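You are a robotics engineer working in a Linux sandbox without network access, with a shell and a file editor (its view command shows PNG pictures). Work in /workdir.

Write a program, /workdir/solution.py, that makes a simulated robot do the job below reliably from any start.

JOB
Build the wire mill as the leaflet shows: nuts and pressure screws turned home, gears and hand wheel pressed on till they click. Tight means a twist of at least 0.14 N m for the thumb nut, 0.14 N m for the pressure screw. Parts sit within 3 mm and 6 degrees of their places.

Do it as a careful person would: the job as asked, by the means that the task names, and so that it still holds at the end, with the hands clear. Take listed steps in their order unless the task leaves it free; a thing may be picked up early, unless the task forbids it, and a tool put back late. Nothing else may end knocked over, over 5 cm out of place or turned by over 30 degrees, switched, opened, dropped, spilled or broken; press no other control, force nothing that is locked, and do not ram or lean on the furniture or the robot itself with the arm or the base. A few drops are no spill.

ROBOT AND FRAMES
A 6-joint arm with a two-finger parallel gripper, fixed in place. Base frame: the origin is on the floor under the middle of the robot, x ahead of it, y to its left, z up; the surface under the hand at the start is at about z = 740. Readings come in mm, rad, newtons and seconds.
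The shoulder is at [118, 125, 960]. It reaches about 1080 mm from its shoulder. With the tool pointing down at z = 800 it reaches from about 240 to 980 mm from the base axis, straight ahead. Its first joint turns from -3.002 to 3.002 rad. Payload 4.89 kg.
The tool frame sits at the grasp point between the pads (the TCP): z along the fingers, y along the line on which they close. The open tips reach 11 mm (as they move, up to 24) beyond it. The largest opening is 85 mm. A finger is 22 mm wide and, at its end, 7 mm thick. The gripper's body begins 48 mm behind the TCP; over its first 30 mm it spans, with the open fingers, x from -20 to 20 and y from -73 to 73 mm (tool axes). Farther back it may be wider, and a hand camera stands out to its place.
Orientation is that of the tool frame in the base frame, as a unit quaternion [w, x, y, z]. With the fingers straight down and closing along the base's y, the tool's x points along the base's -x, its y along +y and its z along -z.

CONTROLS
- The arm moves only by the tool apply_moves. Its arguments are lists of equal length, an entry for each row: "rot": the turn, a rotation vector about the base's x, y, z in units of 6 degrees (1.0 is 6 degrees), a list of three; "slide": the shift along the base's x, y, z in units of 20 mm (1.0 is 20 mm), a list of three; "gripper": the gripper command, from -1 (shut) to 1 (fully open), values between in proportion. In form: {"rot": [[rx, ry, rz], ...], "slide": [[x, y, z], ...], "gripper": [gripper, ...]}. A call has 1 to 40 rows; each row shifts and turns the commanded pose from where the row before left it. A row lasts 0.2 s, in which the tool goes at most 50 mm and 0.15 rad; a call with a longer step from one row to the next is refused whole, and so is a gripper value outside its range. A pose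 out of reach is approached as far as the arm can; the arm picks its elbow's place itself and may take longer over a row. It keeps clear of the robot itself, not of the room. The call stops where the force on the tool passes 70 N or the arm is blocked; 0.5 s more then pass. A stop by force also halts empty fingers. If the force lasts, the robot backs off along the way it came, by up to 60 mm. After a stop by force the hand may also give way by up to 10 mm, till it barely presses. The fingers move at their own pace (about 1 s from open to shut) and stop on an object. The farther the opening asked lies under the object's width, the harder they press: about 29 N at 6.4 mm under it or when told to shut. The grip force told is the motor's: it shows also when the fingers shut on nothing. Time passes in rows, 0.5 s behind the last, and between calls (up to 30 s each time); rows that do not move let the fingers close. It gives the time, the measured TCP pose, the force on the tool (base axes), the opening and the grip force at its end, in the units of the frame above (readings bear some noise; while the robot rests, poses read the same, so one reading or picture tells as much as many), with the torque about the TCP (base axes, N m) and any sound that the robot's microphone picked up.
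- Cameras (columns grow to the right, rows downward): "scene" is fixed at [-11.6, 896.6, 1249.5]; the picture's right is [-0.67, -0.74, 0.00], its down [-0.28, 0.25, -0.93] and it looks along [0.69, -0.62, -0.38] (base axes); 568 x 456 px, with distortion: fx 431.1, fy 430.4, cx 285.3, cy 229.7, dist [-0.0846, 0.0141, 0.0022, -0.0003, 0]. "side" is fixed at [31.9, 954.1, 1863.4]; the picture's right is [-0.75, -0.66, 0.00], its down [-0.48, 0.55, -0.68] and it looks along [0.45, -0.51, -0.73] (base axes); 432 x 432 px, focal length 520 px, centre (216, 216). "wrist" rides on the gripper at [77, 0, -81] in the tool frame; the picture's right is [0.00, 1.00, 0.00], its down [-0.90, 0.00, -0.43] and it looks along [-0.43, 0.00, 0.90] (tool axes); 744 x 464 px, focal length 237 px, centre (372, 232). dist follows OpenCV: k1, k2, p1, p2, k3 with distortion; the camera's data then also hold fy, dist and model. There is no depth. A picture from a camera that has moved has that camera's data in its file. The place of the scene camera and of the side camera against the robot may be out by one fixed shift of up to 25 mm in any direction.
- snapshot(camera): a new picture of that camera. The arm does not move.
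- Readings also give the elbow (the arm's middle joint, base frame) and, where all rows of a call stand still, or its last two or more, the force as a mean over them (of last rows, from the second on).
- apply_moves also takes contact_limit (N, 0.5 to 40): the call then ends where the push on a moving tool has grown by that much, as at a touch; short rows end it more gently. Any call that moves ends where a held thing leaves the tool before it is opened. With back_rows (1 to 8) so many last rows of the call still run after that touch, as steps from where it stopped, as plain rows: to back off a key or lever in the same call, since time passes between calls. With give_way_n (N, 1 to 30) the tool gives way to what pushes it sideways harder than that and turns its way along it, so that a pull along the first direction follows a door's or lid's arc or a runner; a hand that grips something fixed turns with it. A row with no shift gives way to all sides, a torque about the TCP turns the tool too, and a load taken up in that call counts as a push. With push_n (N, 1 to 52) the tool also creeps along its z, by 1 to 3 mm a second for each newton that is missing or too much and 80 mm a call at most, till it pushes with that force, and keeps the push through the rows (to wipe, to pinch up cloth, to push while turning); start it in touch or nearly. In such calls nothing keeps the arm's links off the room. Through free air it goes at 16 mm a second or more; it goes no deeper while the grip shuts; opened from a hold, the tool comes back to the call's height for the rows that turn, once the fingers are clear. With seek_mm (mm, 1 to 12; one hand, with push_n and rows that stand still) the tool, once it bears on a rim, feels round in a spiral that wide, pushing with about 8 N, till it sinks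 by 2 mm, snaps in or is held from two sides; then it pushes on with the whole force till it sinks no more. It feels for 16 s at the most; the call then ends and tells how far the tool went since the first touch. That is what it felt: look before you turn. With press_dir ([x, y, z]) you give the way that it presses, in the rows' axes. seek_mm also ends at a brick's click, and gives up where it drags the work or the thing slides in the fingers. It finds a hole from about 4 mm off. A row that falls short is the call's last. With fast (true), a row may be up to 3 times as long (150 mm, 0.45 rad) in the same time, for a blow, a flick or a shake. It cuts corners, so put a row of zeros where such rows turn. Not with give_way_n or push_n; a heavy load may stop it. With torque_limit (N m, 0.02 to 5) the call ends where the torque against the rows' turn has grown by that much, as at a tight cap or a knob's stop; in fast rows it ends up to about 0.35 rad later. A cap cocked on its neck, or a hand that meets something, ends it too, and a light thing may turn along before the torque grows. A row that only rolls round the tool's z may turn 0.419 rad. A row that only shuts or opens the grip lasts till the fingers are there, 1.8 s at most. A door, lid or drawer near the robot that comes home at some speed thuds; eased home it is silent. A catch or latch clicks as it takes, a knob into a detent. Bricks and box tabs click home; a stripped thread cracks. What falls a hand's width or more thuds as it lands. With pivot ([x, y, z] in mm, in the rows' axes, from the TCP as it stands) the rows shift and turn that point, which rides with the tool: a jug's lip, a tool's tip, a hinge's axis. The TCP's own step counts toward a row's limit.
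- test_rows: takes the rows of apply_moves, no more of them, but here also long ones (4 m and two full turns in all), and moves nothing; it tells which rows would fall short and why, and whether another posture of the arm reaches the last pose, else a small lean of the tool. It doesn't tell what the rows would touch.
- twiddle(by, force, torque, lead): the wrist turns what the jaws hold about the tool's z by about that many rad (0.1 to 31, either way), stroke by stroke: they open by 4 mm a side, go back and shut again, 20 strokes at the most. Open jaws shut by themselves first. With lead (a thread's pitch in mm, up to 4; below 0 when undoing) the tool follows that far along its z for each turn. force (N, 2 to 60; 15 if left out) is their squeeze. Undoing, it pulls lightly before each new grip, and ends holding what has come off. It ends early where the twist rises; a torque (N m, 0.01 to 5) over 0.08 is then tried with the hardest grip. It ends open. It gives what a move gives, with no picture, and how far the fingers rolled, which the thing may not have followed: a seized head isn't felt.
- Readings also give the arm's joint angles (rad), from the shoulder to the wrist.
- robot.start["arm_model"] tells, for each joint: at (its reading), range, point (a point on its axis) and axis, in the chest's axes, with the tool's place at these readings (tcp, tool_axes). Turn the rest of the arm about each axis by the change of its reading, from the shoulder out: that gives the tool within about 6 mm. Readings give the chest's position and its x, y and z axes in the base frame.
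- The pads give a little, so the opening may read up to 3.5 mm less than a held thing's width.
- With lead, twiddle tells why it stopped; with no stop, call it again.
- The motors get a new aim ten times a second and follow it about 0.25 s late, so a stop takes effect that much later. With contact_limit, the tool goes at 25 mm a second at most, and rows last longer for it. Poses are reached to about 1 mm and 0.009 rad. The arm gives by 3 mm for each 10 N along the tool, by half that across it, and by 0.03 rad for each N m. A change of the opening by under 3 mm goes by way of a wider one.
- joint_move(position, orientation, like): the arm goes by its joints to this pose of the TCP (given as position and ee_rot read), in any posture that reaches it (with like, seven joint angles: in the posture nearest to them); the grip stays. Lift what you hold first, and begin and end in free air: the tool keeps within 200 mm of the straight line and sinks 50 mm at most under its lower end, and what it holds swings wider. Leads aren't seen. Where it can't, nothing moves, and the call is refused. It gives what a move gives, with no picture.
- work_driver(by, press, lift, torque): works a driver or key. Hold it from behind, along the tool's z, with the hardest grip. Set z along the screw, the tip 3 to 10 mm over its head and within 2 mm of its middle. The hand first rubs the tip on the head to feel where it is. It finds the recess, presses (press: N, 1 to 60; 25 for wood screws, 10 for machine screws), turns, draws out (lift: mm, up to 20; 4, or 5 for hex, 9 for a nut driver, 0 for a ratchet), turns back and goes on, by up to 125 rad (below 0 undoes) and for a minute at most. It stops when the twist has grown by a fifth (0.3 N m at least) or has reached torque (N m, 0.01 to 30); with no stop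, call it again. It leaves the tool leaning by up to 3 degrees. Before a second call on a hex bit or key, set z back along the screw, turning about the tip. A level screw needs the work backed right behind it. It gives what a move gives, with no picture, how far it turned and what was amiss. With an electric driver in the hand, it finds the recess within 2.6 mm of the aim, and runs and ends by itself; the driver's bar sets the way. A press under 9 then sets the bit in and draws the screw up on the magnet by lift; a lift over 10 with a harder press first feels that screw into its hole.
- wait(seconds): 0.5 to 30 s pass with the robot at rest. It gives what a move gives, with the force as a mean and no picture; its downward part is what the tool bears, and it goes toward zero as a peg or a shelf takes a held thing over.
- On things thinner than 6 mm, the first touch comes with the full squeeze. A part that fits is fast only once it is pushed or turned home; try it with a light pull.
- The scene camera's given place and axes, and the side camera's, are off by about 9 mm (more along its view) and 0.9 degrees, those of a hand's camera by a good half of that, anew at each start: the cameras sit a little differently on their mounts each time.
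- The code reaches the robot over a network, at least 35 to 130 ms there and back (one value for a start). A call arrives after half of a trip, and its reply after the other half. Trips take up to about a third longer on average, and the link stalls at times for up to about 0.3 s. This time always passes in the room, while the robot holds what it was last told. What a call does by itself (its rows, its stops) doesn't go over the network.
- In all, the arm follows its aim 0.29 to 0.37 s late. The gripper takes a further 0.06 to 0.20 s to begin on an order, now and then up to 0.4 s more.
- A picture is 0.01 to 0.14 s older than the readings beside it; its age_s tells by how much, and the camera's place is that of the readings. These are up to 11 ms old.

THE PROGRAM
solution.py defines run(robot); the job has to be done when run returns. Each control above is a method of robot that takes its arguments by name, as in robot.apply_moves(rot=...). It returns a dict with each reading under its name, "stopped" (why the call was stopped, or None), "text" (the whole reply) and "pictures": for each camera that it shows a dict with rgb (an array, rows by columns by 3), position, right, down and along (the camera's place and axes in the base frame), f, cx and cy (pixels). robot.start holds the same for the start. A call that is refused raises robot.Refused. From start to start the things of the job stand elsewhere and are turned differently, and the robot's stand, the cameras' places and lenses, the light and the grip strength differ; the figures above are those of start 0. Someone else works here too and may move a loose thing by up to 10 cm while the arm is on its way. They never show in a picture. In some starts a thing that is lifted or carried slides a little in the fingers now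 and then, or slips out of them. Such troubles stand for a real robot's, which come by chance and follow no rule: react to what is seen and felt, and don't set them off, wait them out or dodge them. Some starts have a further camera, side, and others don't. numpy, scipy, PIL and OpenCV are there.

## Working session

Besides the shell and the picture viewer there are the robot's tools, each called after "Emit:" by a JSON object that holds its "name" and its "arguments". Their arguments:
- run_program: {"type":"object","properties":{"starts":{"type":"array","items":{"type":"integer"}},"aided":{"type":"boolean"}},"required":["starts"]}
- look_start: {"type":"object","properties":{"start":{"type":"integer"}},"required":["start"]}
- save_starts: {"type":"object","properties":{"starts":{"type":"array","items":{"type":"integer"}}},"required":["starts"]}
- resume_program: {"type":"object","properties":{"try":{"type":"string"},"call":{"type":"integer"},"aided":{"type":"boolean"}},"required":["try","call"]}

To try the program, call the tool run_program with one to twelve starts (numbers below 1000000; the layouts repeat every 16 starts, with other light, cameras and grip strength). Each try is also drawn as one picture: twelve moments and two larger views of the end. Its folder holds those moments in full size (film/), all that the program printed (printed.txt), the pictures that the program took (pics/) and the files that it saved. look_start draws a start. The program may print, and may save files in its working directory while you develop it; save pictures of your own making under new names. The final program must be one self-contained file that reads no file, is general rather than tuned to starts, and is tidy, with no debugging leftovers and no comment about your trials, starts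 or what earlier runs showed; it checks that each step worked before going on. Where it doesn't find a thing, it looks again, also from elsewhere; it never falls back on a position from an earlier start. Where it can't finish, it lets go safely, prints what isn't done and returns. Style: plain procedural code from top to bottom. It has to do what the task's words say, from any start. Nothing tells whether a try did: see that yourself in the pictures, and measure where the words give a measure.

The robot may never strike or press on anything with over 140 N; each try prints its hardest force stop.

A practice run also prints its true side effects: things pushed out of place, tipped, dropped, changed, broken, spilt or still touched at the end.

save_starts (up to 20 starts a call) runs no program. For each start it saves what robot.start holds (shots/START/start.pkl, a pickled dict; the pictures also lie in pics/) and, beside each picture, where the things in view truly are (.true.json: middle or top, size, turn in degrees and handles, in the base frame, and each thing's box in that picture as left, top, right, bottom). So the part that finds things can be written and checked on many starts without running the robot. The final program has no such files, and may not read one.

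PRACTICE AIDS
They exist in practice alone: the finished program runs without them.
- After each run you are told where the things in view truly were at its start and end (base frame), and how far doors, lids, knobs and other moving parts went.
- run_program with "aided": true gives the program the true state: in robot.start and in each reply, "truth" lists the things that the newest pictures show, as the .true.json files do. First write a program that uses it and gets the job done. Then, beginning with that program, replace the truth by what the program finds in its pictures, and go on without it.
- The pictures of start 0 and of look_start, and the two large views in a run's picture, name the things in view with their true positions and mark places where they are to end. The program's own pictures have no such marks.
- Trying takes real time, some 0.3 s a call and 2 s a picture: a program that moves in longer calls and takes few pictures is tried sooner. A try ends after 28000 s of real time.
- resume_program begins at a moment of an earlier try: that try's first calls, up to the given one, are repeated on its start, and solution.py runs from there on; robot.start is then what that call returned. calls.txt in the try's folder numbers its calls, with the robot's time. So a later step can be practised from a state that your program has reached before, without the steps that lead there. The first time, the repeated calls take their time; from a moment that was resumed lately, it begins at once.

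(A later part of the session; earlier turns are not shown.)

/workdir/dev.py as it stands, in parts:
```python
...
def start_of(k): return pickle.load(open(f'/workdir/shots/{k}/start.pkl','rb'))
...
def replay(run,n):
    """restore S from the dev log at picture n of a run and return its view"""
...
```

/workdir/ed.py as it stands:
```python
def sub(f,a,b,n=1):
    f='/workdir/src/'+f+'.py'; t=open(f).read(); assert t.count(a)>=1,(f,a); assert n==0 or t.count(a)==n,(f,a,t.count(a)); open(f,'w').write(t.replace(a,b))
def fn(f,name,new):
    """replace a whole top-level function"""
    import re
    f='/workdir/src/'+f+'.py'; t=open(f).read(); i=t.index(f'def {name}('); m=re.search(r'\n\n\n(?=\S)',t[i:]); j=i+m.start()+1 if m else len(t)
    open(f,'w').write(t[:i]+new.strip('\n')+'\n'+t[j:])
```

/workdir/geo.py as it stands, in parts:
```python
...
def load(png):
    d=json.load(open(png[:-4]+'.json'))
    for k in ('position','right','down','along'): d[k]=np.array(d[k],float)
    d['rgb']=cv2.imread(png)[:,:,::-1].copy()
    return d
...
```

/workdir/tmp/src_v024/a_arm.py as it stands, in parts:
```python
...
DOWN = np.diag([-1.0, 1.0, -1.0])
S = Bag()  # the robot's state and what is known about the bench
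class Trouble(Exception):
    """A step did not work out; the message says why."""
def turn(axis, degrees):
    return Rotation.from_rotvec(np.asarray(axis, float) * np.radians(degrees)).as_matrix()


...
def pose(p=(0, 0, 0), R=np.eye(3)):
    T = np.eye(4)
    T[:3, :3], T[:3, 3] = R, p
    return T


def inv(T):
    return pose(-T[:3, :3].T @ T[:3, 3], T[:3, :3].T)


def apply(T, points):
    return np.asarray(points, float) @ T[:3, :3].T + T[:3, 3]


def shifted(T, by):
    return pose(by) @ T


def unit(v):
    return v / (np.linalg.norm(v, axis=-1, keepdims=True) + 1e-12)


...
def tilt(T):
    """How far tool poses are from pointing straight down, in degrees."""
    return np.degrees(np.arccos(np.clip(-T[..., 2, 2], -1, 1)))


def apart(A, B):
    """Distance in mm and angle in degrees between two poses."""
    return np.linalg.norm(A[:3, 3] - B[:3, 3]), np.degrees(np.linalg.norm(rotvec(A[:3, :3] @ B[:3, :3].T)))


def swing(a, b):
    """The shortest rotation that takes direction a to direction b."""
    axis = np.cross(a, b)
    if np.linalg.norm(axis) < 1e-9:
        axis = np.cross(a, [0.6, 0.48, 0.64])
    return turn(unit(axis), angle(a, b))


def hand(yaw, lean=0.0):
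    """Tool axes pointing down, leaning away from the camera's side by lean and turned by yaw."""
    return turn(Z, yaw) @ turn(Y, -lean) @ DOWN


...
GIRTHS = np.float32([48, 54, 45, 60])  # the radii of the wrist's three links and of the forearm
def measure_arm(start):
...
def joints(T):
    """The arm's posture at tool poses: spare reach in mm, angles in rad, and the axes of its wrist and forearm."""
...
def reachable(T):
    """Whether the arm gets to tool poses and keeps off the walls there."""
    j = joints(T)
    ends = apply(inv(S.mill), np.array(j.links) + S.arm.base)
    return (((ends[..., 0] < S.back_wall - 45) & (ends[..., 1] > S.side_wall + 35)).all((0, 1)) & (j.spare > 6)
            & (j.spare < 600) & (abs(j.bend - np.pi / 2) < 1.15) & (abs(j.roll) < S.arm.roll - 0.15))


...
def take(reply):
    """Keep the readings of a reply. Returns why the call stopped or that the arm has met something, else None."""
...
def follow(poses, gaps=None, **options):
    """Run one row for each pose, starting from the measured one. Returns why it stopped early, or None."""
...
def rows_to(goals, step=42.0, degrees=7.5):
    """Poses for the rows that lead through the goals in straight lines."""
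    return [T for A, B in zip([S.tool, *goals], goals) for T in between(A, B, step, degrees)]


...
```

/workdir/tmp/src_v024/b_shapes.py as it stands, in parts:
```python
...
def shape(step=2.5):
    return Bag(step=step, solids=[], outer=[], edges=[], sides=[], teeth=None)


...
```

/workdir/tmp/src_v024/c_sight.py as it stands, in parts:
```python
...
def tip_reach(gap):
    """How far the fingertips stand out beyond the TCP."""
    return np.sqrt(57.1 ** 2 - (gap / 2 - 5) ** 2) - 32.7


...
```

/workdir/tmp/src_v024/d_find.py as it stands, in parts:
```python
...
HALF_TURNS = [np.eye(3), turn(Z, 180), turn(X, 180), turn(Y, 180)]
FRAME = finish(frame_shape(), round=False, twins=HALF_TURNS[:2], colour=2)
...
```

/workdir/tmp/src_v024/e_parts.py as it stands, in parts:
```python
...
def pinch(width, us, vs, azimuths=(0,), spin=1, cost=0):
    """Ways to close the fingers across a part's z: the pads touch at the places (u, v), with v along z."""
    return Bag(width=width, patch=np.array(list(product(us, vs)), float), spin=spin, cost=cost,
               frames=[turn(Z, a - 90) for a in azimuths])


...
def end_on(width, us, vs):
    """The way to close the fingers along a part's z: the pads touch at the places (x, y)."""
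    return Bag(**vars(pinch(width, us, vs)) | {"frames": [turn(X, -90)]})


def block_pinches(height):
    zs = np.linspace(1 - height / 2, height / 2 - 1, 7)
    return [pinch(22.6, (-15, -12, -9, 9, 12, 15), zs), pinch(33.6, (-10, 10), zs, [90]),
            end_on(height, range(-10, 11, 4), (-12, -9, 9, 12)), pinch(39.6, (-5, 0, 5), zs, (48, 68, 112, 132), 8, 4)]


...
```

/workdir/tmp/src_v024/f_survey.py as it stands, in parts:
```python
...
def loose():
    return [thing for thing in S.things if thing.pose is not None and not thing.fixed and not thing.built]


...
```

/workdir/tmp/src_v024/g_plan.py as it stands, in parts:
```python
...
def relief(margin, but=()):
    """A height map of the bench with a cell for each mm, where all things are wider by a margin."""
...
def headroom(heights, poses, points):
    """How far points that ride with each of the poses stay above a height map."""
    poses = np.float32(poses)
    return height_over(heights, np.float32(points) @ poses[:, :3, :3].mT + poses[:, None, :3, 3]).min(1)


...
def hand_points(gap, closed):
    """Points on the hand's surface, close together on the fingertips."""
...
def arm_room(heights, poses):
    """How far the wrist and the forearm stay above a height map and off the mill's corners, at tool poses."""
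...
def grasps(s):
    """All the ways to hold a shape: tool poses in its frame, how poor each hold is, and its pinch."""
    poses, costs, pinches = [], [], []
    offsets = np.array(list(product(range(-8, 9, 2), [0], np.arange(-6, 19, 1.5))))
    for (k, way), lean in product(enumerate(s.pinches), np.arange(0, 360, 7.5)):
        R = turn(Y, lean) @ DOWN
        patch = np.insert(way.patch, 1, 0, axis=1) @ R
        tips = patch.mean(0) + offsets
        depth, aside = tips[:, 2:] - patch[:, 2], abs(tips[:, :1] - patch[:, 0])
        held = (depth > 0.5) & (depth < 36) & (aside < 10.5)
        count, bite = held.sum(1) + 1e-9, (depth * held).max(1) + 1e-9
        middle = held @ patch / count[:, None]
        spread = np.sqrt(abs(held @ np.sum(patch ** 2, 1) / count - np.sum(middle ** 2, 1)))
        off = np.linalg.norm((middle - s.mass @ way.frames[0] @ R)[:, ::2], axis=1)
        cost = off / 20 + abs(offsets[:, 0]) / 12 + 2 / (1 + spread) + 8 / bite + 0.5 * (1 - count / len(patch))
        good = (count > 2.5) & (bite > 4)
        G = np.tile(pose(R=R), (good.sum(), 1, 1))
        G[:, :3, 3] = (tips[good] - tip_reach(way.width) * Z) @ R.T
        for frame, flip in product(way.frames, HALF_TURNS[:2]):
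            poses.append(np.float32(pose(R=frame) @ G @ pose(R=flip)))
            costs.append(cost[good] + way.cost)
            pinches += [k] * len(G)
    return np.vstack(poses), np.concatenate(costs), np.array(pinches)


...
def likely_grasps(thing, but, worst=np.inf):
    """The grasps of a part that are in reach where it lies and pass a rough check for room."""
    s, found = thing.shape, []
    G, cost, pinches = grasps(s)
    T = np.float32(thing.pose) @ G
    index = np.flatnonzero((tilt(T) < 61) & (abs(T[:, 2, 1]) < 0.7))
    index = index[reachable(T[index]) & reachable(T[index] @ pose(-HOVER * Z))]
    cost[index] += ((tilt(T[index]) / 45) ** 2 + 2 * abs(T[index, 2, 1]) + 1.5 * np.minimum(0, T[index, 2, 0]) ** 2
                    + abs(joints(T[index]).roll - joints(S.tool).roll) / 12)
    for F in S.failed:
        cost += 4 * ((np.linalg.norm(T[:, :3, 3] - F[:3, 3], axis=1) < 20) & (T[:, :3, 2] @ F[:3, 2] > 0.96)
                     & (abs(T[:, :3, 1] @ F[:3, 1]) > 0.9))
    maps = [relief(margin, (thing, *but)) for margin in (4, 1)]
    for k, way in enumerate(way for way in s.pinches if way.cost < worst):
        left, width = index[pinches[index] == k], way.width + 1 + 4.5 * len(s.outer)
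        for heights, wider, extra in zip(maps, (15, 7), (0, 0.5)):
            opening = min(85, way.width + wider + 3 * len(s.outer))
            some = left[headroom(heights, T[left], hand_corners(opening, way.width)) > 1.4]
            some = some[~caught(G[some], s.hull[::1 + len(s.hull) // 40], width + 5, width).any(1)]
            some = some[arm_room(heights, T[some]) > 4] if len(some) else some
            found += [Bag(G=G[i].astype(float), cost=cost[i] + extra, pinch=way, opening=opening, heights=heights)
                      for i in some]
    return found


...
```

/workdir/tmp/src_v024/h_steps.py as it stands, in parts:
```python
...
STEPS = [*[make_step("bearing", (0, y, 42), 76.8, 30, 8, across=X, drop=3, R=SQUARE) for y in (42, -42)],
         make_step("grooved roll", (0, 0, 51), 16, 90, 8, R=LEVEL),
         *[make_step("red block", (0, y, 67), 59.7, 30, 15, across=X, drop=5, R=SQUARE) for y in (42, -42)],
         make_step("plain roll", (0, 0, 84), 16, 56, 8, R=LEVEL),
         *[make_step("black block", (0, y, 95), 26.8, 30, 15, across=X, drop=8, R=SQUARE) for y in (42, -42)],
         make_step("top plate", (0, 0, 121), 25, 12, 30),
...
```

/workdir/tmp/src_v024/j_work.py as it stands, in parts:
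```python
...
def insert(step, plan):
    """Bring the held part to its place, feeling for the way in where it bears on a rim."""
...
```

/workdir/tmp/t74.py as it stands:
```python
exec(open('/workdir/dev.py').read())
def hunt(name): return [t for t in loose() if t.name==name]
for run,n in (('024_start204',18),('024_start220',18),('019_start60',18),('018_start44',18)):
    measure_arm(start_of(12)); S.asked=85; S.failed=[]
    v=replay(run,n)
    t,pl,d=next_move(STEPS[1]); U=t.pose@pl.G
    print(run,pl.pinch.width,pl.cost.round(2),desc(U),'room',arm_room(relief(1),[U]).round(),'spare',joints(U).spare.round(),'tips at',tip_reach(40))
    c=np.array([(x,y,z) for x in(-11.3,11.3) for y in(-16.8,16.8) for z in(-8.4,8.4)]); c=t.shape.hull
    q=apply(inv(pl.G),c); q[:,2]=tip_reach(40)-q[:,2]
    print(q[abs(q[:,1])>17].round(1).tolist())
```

```bash
cd /workdir && cat > tmp/t75.py <<'E'
exec(open('/workdir/dev.py').read())
measure_arm(start_of(12)); S.asked=85
v=replay('024_start204',18)
t=[t for t in loose() if t.name=='bearing'][0]; H=relief(1,(t,)); s=t.shape
E=np.array([(x,y,z) for x in(-11.3,11.3) for y in(-16.8,16.8) for z in np.linspace(-8.4,8.4,9)])
res=[]
for az in range(20,161,4):
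  for roll in (0,-10,10):
    best=None
    Rs=[turn(Z,az-90)@turn(X,roll)@turn(Y,l)@DOWN for l in np.arange(-70,70,2.5)]
    offs=np.array([(x,0,z) for x in range(-8,9,2) for z in np.arange(-4,14,1.)])
    for R in Rs:
        q=E@R; w=2*abs(q[:,1]).max()
        G=np.tile(pose(R=R),(len(offs),1,1)); G[:,:3,3]=(offs-tip_reach(w)*Z)@R.T
        T=t.pose@G
        if tilt(T[0])>61: continue
        bites=[]
        for sg in (1,-1):
            p=q[sg*q[:,1]>w/2-(0.5+3.2*(roll!=0))]
            d=offs[:,2:]-p[:,2]; ok=(abs(offs[:,:1]-p[:,0])<10)&(d>0); bites.append((d*ok).max(1))
        bite=np.minimum(*bites); j=joints(T)
        i=np.flatnonzero((bite>2)&(j.spare>4))
        if not len(i): continue
        a=arm_room(H,T[i]); i,a=i[a>3],a[a>3]
        if not len(i): continue
        h=headroom(H,T[i],hand_points(round(w+7),round(w))); i,a=i[h>1.4],a[h>1.4]
        if not len(i): continue
        k=bite[i].argmax()
        if best is None or bite[i[k]]>best[0]: best=(bite[i[k]].round(1),round(w,1),tilt(T[i[k]]).round(),j.spare[i[k]].round(),a[k].round(),offs[i[k]])
    if best: print(az,roll,*best,flush=True)
E
python tmp/t75.py
```

```text
40 10 3.3 41.2 28.0 4.0 4.0 [-2.  0. -3.]
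44 10 2.4 41.9 30.0 5.0 4.0 [-4.  0. -4.]
48 0 3.9 40.1 27.0 4.0 5.0 [ 0.  0. -1.]
52 0 3.1 40.4 27.0 4.0 8.0 [ 4.  0. -3.]
56 0 4.9 40.5 28.0 4.0 5.0 [ 2.  0. -2.]
60 0 4.1 40.4 29.0 4.0 4.0 [ 0.  0. -2.]
60 -10 3.6 42.7 28.0 5.0 4.0 [-2.  0. -1.]
64 0 3.3 40.1 31.0 5.0 4.0 [ 0.  0. -2.]
68 -10 3.4 41.9 28.0 4.0 4.0 [-2.  0. -3.]
72 -10 2.4 41.3 30.0 5.0 4.0 [-4.  0. -4.]
84 -10 3.5 38.2 31.0 4.0 9.0 [ 2.  0. -4.]
```

```bash
cd /workdir && cat > tmp/probe.py <<'E'

def run(robot):
    import pickle
    S.robot, S.reply, S.mount = robot, robot.start, np.eye(4)
    S.mill=pickle.load(open('/workdir/tmp/cal.pkl','rb'))[12][0]
    S.back_wall, S.side_wall = np.inf, -np.inf
    S.things, S.failed, S.held, S.asked, S.heard = [], [], None, 50, ""
    measure_arm(robot.start); take(robot.start)
    T=pose((110,225,60),hand(10,0)); T[:3,:3]=swing(-Z,unit(np.array([.32,.32,-.89])))@hand(10)
    follow(rows_to([shifted(S.tool,(300-S.tool[2,3])*Z),shifted(T,(-40,-40,200)),shifted(T,(-20,-20,0))]))
    out=unit((T[:3,3]-apply(inv(S.mill),S.arm.base))*(1,1,0))
    for want in (10,7,5,4,3,2,1,0,-2):
        U=shifted(T,(joints(T).spare-want)*out*1.0)
        follow(rows_to([U@pose(-14*Z)],16)); st=follow(rows_to([U],3.5),contact_limit=5); r=[]
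        for _ in range(3):
            r.append(f'{joints(S.tool).spare:.1f}/{np.round((S.tool-U)[:3,3],1).tolist()}/{apart(S.tool,U)[1]:.1f}'); follow([U])
        print(want,round(float(joints(U).spare),1),st,*r,round(S.reply['joint angles'][3],3), 'short' in S.reply['text'])
E
python - <<'E'
import re
s=open('/workdir/build.py').read(); print(s)
E
python build.py dev tmp/probe.py
```

```text
"""python build.py [dev]: join src/*.py into solution.py"""
import glob,sys,re
t=''.join(open(f).read() for f in sorted(glob.glob('/workdir/src/*.py')))
if 'dev' in sys.argv: t="import os; os.environ['OPENBLAS_NUM_THREADS']='1'\n"+t+'\ncv2.setNumThreads(1)\n'+open('/workdir/devlog.py').read()+''.join(open(f).read() for f in sys.argv[2:])
else: t=re.sub(r'(?m)^ *note\(.*\n','',t)
open('/workdir/solution.py','w').write(t); compile(t,'s','exec'); print(len(t.split('\n')),'lines')

2183 lines
```

Emit:
{"name": "run_program", "arguments": {"starts": [12], "aided": true}}

```text
start 12: the program ran to its end; ended at 50 s after 46 calls; force stops 0; side effects: none; picture: runs/025_start12/film.png
truly, at the start (base frame, mm): bronze bearing middle [1087.0, -112.0, 754.0], turned -165.0 degrees; bronze bearing middle [816.0, 96.0, 754.0], turned -70.0 degrees; red spring block middle [825.0, -14.0, 768.0], turned -59.0 degrees; red spring block middle [504.0, -210.0, 756.0], turned 60.0 degrees; black pressure block middle [950.0, -48.0, 763.0], turned 98.0 degrees; black pressure block middle [887.0, -273.0, 763.0], turned 9.0 degrees; grooved roll middle [907.0, 92.0, 772.0], turned -45.0 degrees; plain roll middle [964.0, 50.0, 772.0], turned -45.0 degrees; top plate middle [1071.0, -24.0, 777.0], turned -129.0 degrees; brass pinion middle [488.0, -437.0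, 759.0], turned 98.0 degrees; black steel gear middle [520.0, -287.0, 767.0], turned -45.0 degrees; white nylon gear middle [478.0, -330.0, 767.0], turned -45.0 degrees; hand wheel middle [616.0, -314.0, 788.0], turned 135.0 degrees; thumb nut middle [799.0, -89.0, 759.0], turned -86.0 degrees; pressure screw middle [439.0, -281.0, 763.0], turned 143.0 degrees; thumb nut middle [855.0, -65.0, 759.0], turned 98.0 degrees
truly, at the end (base frame, mm): bronze bearing middle [1087.0, -112.0, 754.0], turned -165.0 degrees; bronze bearing middle [816.0, 96.0, 754.0], turned -70.0 degrees; red spring block middle [825.0, -14.0, 768.0], turned -59.0 degrees; red spring block middle [504.0, -210.0, 756.0], turned 60.0 degrees; black pressure block middle [950.0, -48.0, 763.0], turned 98.0 degrees; black pressure block middle [887.0, -273.0, 763.0], turned 9.0 degrees; grooved roll middle [907.0, 92.0, 772.0], turned -45.0 degrees; plain roll middle [964.0, 50.0, 772.0], turned -45.0 degrees; top plate middle [1071.0, -24.0, 777.0], turned -129.0 degrees; brass pinion middle [488.0, -437.0, 759.0], turned 98.0 degrees; black steel gear middle [520.0, -287.0, 767.0], turned -45.0 degrees; white nylon gear middle [478.0, -330.0, 767.0], turned -45.0 degrees; hand wheel middle [616.0, -314.0, 788.0], turned 135.0 degrees; thumb nut middle [799.0, -89.0, 759.0], turned -86.0 degrees; pressure screw middle [439.0, -281.0, 763.0], turned 143.0 degrees; thumb nut middle [855.0, -65.0, 759.0], turned 98.0 degrees
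10 9.9 None 11.4/[-1.0, -1.1, 0.1]/0.1 8.8/[0.8, 1.3, 0.8]/0.1 9.8/[-0.1, -0.2, -0.9]/0.6 0.319 False
7 6.9 None 7.5/[-0.6, 0.3, 0.6]/0.1 5.7/[0.8, 0.3, 0.7]/0.4 7.7/[-0.5, -0.1, -1.2]/0.1 0.265 False
5 4.9 None 3.6/[0.4, 0.1, -0.5]/0.3 4.0/[0.5, -0.4, 0.4]/0.3 6.1/[-0.7, 0.3, 0.1]/0.4 0.211 False
4 3.9 None 3.3/[-0.1, 0.6, 0.9]/0.4 3.5/[0.2, -0.6, 0.4]/0.3 3.5/[0.2, 0.6, -0.9]/0.5 0.227 False
3 2.9 None 2.6/[-1.0, 0.9, 0.1]/0.2 2.8/[0.2, -0.1, 0.7]/0.2 1.9/[0.3, 0.1, -0.6]/0.5 0.166 False
2 1.9 None 2.4/[-1.2, 0.2, -0.3]/0.4 0.6/[0.5, 0.4, 0.9]/0.4 2.8/[0.6, 0.0, -0.7]/0.5 0.086 False
1 0.8 None 2.1/[-0.3, -0.1, 0.5]/0.4 0.8/[-0.2, -0.0, -1.0]/0.4 0.2/[0.7, -0.2, 0.4]/0.4 0.028 False
0 -0.2 None 0.4/[0.6, -0.2, 0.9]/0.4 0.4/[0.1, -0.7, -0.7]/0.3 0.9/[-0.8, 0.2, 0.4]/0.3 0.038 False
-2 -2.2 None 0.3/[-1.2, -1.6, 1.6]/0.3 0.3/[-1.1, -1.6, 1.8]/0.3 0.8/[-1.6, -0.7, -0.6]/0.6 0.063 True
```

```bash
cd /workdir && cat > tmp/e1.py <<'E'
from ed import *
sub('a_arm','(j.spare > 6)','(j.spare > 2.5)')
sub('e_parts','pinch(39.6, (-5, 0, 5), zs, (48, 68, 112, 132), 8, 4)]','pinch(40.5, [0], zs, (56, 124), 8, 4)]')
sub('g_plan','''    for (k, way), lean in product(enumerate(s.pinches), np.arange(0, 360, 7.5)):
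''','''    leans = [(k, way, a) for k, way in enumerate(s.pinches) for a in np.arange(0, 360, 1.5 if way.cost else 7.5)]
    for k, way, lean in leans:
''')
sub('g_plan','good = (count > 2.5) & (bite > 4)','good = (count > (1.5 if way.cost else 2.5)) & (bite > 3.5)')
sub('g_plan','''                    + abs(joints(T[index]).roll - joints(S.tool).roll) / 12)
''','''                    + abs(joints(T[index]).roll - joints(S.tool).roll) / 12 + 0.2 * (joints(T[index]).spare < 7))
''')
E
PYTHONPATH=. python tmp/e1.py; sed -i "s/('018_start44',18))/('018_start44',18),('017_start28',18),('015_start12',18))/; s/\.round(),'spare',joints(U).spare.round()/.round(1),'spare',joints(U).spare.round(1),pl.opening/" tmp/t74.py; time python tmp/t74.py
```

```text
024_start204 40.5 9.12 [118.8 230.1  21.9] z[ 0.25  0.39 -0.89] x[-0.89 -0.27 -0.37] room [4.6] spare 2.5 47.5 tips at 22.394555084872046
[[2.8, 20.2, -8.3], [-6.7, 20.2, 5.5], [2.7, -20.2, -8.4], [-6.8, -20.2, 5.5]]Traceback (most recent call last):
  File "/workdir/tmp/t74.py", line 6, in <module>
    t,pl,d=next_move(STEPS[1]); U=t.pose@pl.G
           ~~~~~~~~~^^^^^^^^^^
  File "/workdir/src/j_work.py", line 248, in next_move
    raise Trouble(f"there is no way to grasp the {step.name}")
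Trouble: there is no way to grasp the bearing

real	0m11.086s
user	0m10.625s
sys	0m0.417s
```

```bash
cd /workdir && cat > tmp/t76.py <<'E'
exec(open('/workdir/dev.py').read())
measure_arm(start_of(12)); S.asked=85
E=np.array([(x,y,z) for x in(-11.3,11.3) for y in(-16.8,16.8) for z in np.linspace(-8.4,8.4,9)])
def exact(U):
    L=apply(inv(S.mill),np.array(joints(U[None]).links)+S.arm.base)[:,:,0]; o=[]
    for (a,b),g in zip(L,GIRTHS):
        u=np.clip((FRAME.skin-a)@(b-a)/((b-a)@(b-a)),0,1); D=np.linalg.norm(a+u[:,None]*(b-a)-FRAME.skin,axis=1); i=D.argmin(); o.append((round(D[i]-g,1),round(u[i],2),FRAME.skin[i].round().tolist()))
    return min(o)
for run in sys.argv[1:]:
  v=replay(run,18); print(run)
  t=[t for t in loose() if t.name=='bearing'][0]; H=relief(1,(t,)); s=t.shape
  for az in (36,40,44,48,52,56,60,64,68,76,84,90):
    best=None
    offs=np.array([(x,0,z) for x in range(-8,9,2) for z in np.arange(-6,8,.75)])
    for l in np.arange(-70,70,1.5):
        R=turn(Z,az-90)@turn(Y,l)@DOWN
        q=E@R; w=2*abs(q[:,1]).max()
        G=np.tile(pose(R=R),(len(offs),1,1)); G[:,:3,3]=(offs-tip_reach(w)*Z)@R.T
        T=t.pose@G
        if tilt(T[0])>61: continue
        bites=[]
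        for sg in (1,-1):
            p=q[sg*q[:,1]>w/2-0.5]
            d=offs[:,2:]-p[:,2]; ok=(abs(offs[:,:1]-p[:,0])<10)&(d>0); bites.append((d*ok).max(1))
        bite=np.minimum(*bites); j=joints(T)
        i=np.flatnonzero((bite>1)&(j.spare>2.5))
        if not len(i): continue
        a=arm_room(H,T[i]); i,a=i[a>4],a[a>4]
        if not len(i): continue
        h=headroom(H,T[i],hand_points(round(w+7),round(w))); i,a,h=i[h>1.4],a[h>1.4],h[h>1.4]
        if not len(i): continue
        k=bite[i].argmax()
        if best is None or bite[i[k]]>best[0]: best=(bite[i[k]].round(1),round(w,1),'tilt',tilt(T[i[k]]).round(),'spare',j.spare[i[k]].round(1),'room',a[k].round(1),'hand',h[k].round(1),offs[i[k]],exact(T[i[k]]))
    if best: print(az,*best,flush=True)
E
python tmp/t76.py 024_start220 > tmp/a1.txt & python tmp/t76.py 024_start204 > tmp/a2.txt; wait; cat tmp/a1.txt tmp/a2.txt | sed 's/np.float64//g'
```

```text
024_start220
44 1.7 39.6 tilt 28.0 spare 2.8 room 4.3 hand 4.9 [-4.    0.   -2.25] ((5.2), (0.0), [22.0, 39.0, 134.0])
48 3.5 40.1 tilt 28.0 spare 5.1 room 4.0 hand 2.2 [ 0.   0.  -1.5] ((3.7), (0.14), [-20.0, -39.0, 136.0])
52 3.8 40.4 tilt 28.0 spare 4.0 room 4.0 hand 2.5 [ 0.    0.   -2.25] ((4.3), (0.14), [-20.0, -39.0, 136.0])
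56 3.9 40.5 tilt 28.0 spare 3.5 room 5.6 hand 2.0 [ 2.  0. -3.] ((5.8), (0.15), [-19.0, -44.0, 136.0])
60 3.2 40.4 tilt 29.0 spare 3.4 room 4.8 hand 2.2 [ 0.  0. -3.] ((4.8), (0.15), [-19.0, -44.0, 136.0])
64 2.4 40.1 tilt 31.0 spare 2.5 room 4.9 hand 2.4 [-2.  0. -3.] ((4.7), (0.16), [-19.0, -44.0, 136.0])
68 1.6 39.6 tilt 32.0 spare 2.7 room 6.3 hand 2.0 [-2.  0. -3.] ((5.9), (0.15), [-19.0, -44.0, 136.0])
024_start204
44 1.7 39.6 tilt 27.0 spare 3.9 room 4.3 hand 4.2 [ 0.    0.   -2.25] ((5.3), (0.0), [22.0, 39.0, 134.0])
48 4.2 40.1 tilt 27.0 spare 2.8 room 5.0 hand 2.4 [ 0.    0.   -0.75] ((4.7), (0.15), [-20.0, -39.0, 136.0])
52 4.5 40.4 tilt 27.0 spare 3.4 room 5.1 hand 1.9 [ 2.   0.  -1.5] ((5.3), (0.15), [-20.0, -39.0, 136.0])
56 4.7 40.5 tilt 27.0 spare 3.0 room 6.5 hand 1.5 [ 4.    0.   -2.25] ((6.7), (0.15), [-19.0, -44.0, 136.0])
60 3.9 40.4 tilt 29.0 spare 2.9 room 5.5 hand 1.6 [ 2.    0.   -2.25] ((5.5), (0.15), [-19.0, -44.0, 136.0])
64 2.4 40.1 tilt 30.0 spare 4.2 room 6.6 hand 1.7 [ 2.  0. -3.] ((6.5), (0.15), [-19.0, -44.0, 136.0])
68 2.2 39.6 tilt 32.0 spare 3.8 room 4.4 hand 2.8 [-4.    0.   -2.25] ((4.1), (0.15), [-19.0, -44.0, 136.0])
```

```bash
cd /workdir && cat > tmp/e1.py <<'E'
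from ed import *
fn('g_plan','grasps','''def grasps(s, ways):
    """All the holds on a shape with some pinches: tool poses in its frame, how poor each hold is, and its pinch.
    A pinch that has a cost is a last resort, for which finer steps and a shallower hold are tried."""
    poses, costs, pinches = [], [], []
    for k, way in enumerate(ways):
        degrees, mm, least = (1.5, 0.75, 1.5) if way.cost else (7.5, 1.5, 4)
        offsets = np.array(list(product(range(-8, 9, 2), [0], np.arange(-6, 6 if way.cost else 19, mm))))
        for lean in np.arange(0, 360, degrees):
            R = turn(Y, lean) @ DOWN
            patch = np.insert(way.patch, 1, 0, axis=1) @ R
            tips = patch.mean(0) + offsets
            depth, aside = tips[:, 2:] - patch[:, 2], abs(tips[:, :1] - patch[:, 0])
            held = (depth > 0.5) & (depth < 36) & (aside < 10.5)
            count, bite = held.sum(1) + 1e-9, (depth * held).max(1) + 1e-9
            middle = held @ patch / count[:, None]
            spread = np.sqrt(abs(held @ np.sum(patch ** 2, 1) / count - np.sum(middle ** 2, 1)))
            off = np.linalg.norm((middle - s.mass @ way.frames[0] @ R)[:, ::2], axis=1)
            cost = off / 20 + abs(offsets[:, 0]) / 12 + 2 / (1 + spread) + 8 / bite + 0.5 * (1 - count / len(patch))
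            good = (count > 2.5) & (bite > least)
            G = np.tile(pose(R=R), (good.sum(), 1, 1))
            G[:, :3, 3] = (tips[good] - tip_reach(way.width) * Z) @ R.T
            for frame, flip in product(way.frames, HALF_TURNS[:2]):
                poses.append(np.float32(pose(R=frame) @ G @ pose(R=flip)))
                costs.append(cost[good] + way.cost)
                pinches += [k] * len(G)
    return np.vstack(poses), np.concatenate(costs), np.array(pinches)
''')
sub('g_plan','''    s, found = thing.shape, []
    G, cost, pinches = grasps(s)
''','''    s, found, ways = thing.shape, [], [way for way in thing.shape.pinches if way.cost < worst]
    G, cost, pinches = grasps(s, ways)
''')
sub('g_plan','for k, way in enumerate(way for way in s.pinches if way.cost < worst):','for k, way in enumerate(ways):')
sub('e_parts','''            end_on(height, range(-10, 11, 4), (-12, -9, 9, 12)), pinch(40.5, [0], zs, (56, 124), 8, 4)]''',
'''            end_on(height, range(-10, 11, 4), (-12, -9, 9, 12)),
            pinch(40.5, [0], np.linspace(-height / 2, height / 2, 25), (56, 124), 8, 4)]''')
E
PYTHONPATH=. python tmp/e1.py; grep -n "grasps(" src/*.py | cut -c1-140; time python tmp/t74.py
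```

```text
src/g_plan.py:97:def grasps(s, ways):
src/g_plan.py:130:def likely_grasps(thing, but, worst=np.inf):
src/g_plan.py:133:    G, cost, pinches = grasps(s, ways)
src/g_plan.py:188:    found, options = likely_grasps(thing, but, 1), []
src/g_plan.py:239:    s, found, spots = thing.shape, likely_grasps(thing, but), free_spots(thing, but)
024_start204 40.5 8.97 [118.8 230.1  21.9] z[ 0.25  0.39 -0.89] x[-0.89 -0.27 -0.37] room [4.6] spare 2.5 47.5 tips at 22.394555084872046
[[2.8, 20.2, -8.3], [-6.7, 20.2, 5.5], [2.7, -20.2, -8.4], [-6.8, -20.2, 5.5]]
024_start220 40.5 9.22 [120.4 230.   23.3] z[ 0.26  0.4  -0.88] x[-0.89 -0.26 -0.38] room [4.6] spare 3.4 55.5 tips at 22.394555084872046
[[4.8, 20.2, -9.8], [-4.7, 20.2, 4.0], [4.7, -20.2, -9.9], [-4.8, -20.2, 4.0]]
019_start60 40.5 9.28 [118.9 229.7  22.1] z[ 0.26  0.39 -0.88] x[-0.89 -0.26 -0.37] room [4.2] spare 3.7 47.5 tips at 22.394555084872046
[[2.8, 20.2, -9.1], [-6.7, 20.2, 4.8], [2.7, -20.2, -9.1], [-6.8, -20.2, 4.7]]
018_start44 40.5 8.67 [120.2 230.5  23.3] z[ 0.26  0.39 -0.88] x[-0.89 -0.26 -0.38] room [4.2] spare 3.6 55.5 tips at 22.394555084872046
[[4.8, 20.2, -9.1], [-4.7, 20.2, 4.8], [4.7, -20.2, -9.1], [-4.8, -20.2, 4.7]]
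017_start28 40.5 8.68 [120.1 229.9  23.5] z[ 0.26  0.4  -0.88] x[-0.89 -0.26 -0.38] room [4.3] spare 4.1 55.5 tips at 22.394555084872046
[[4.8, 20.2, -9.1], [-4.7, 20.2, 4.8], [4.7, -20.2, -9.1], [-4.8, -20.2, 4.7]]
015_start12 40.5 9.09 [120.5 229.9  22.7] z[ 0.25  0.4  -0.88] x[-0.89 -0.26 -0.37] room [4.1] spare 3.6 47.5 tips at 22.394555084872046
[[4.8, 20.2, -9.1], [-4.7, 20.2, 4.8], [4.7, -20.2, -9.1], [-4.8, -20.2, 4.7]]
real	0m14.577s
user	0m14.214s
sys	0m0.344s
```

```bash
cd /workdir && cat > tmp/two.py <<'E'

del STEPS[:0]
_carry=carry_out
def carry_out(step):
    if step is STEPS[2]: raise Trouble('practice stop')
    _carry(step)
E
python build.py dev tmp/two.py
```

```text
2176 lines
```

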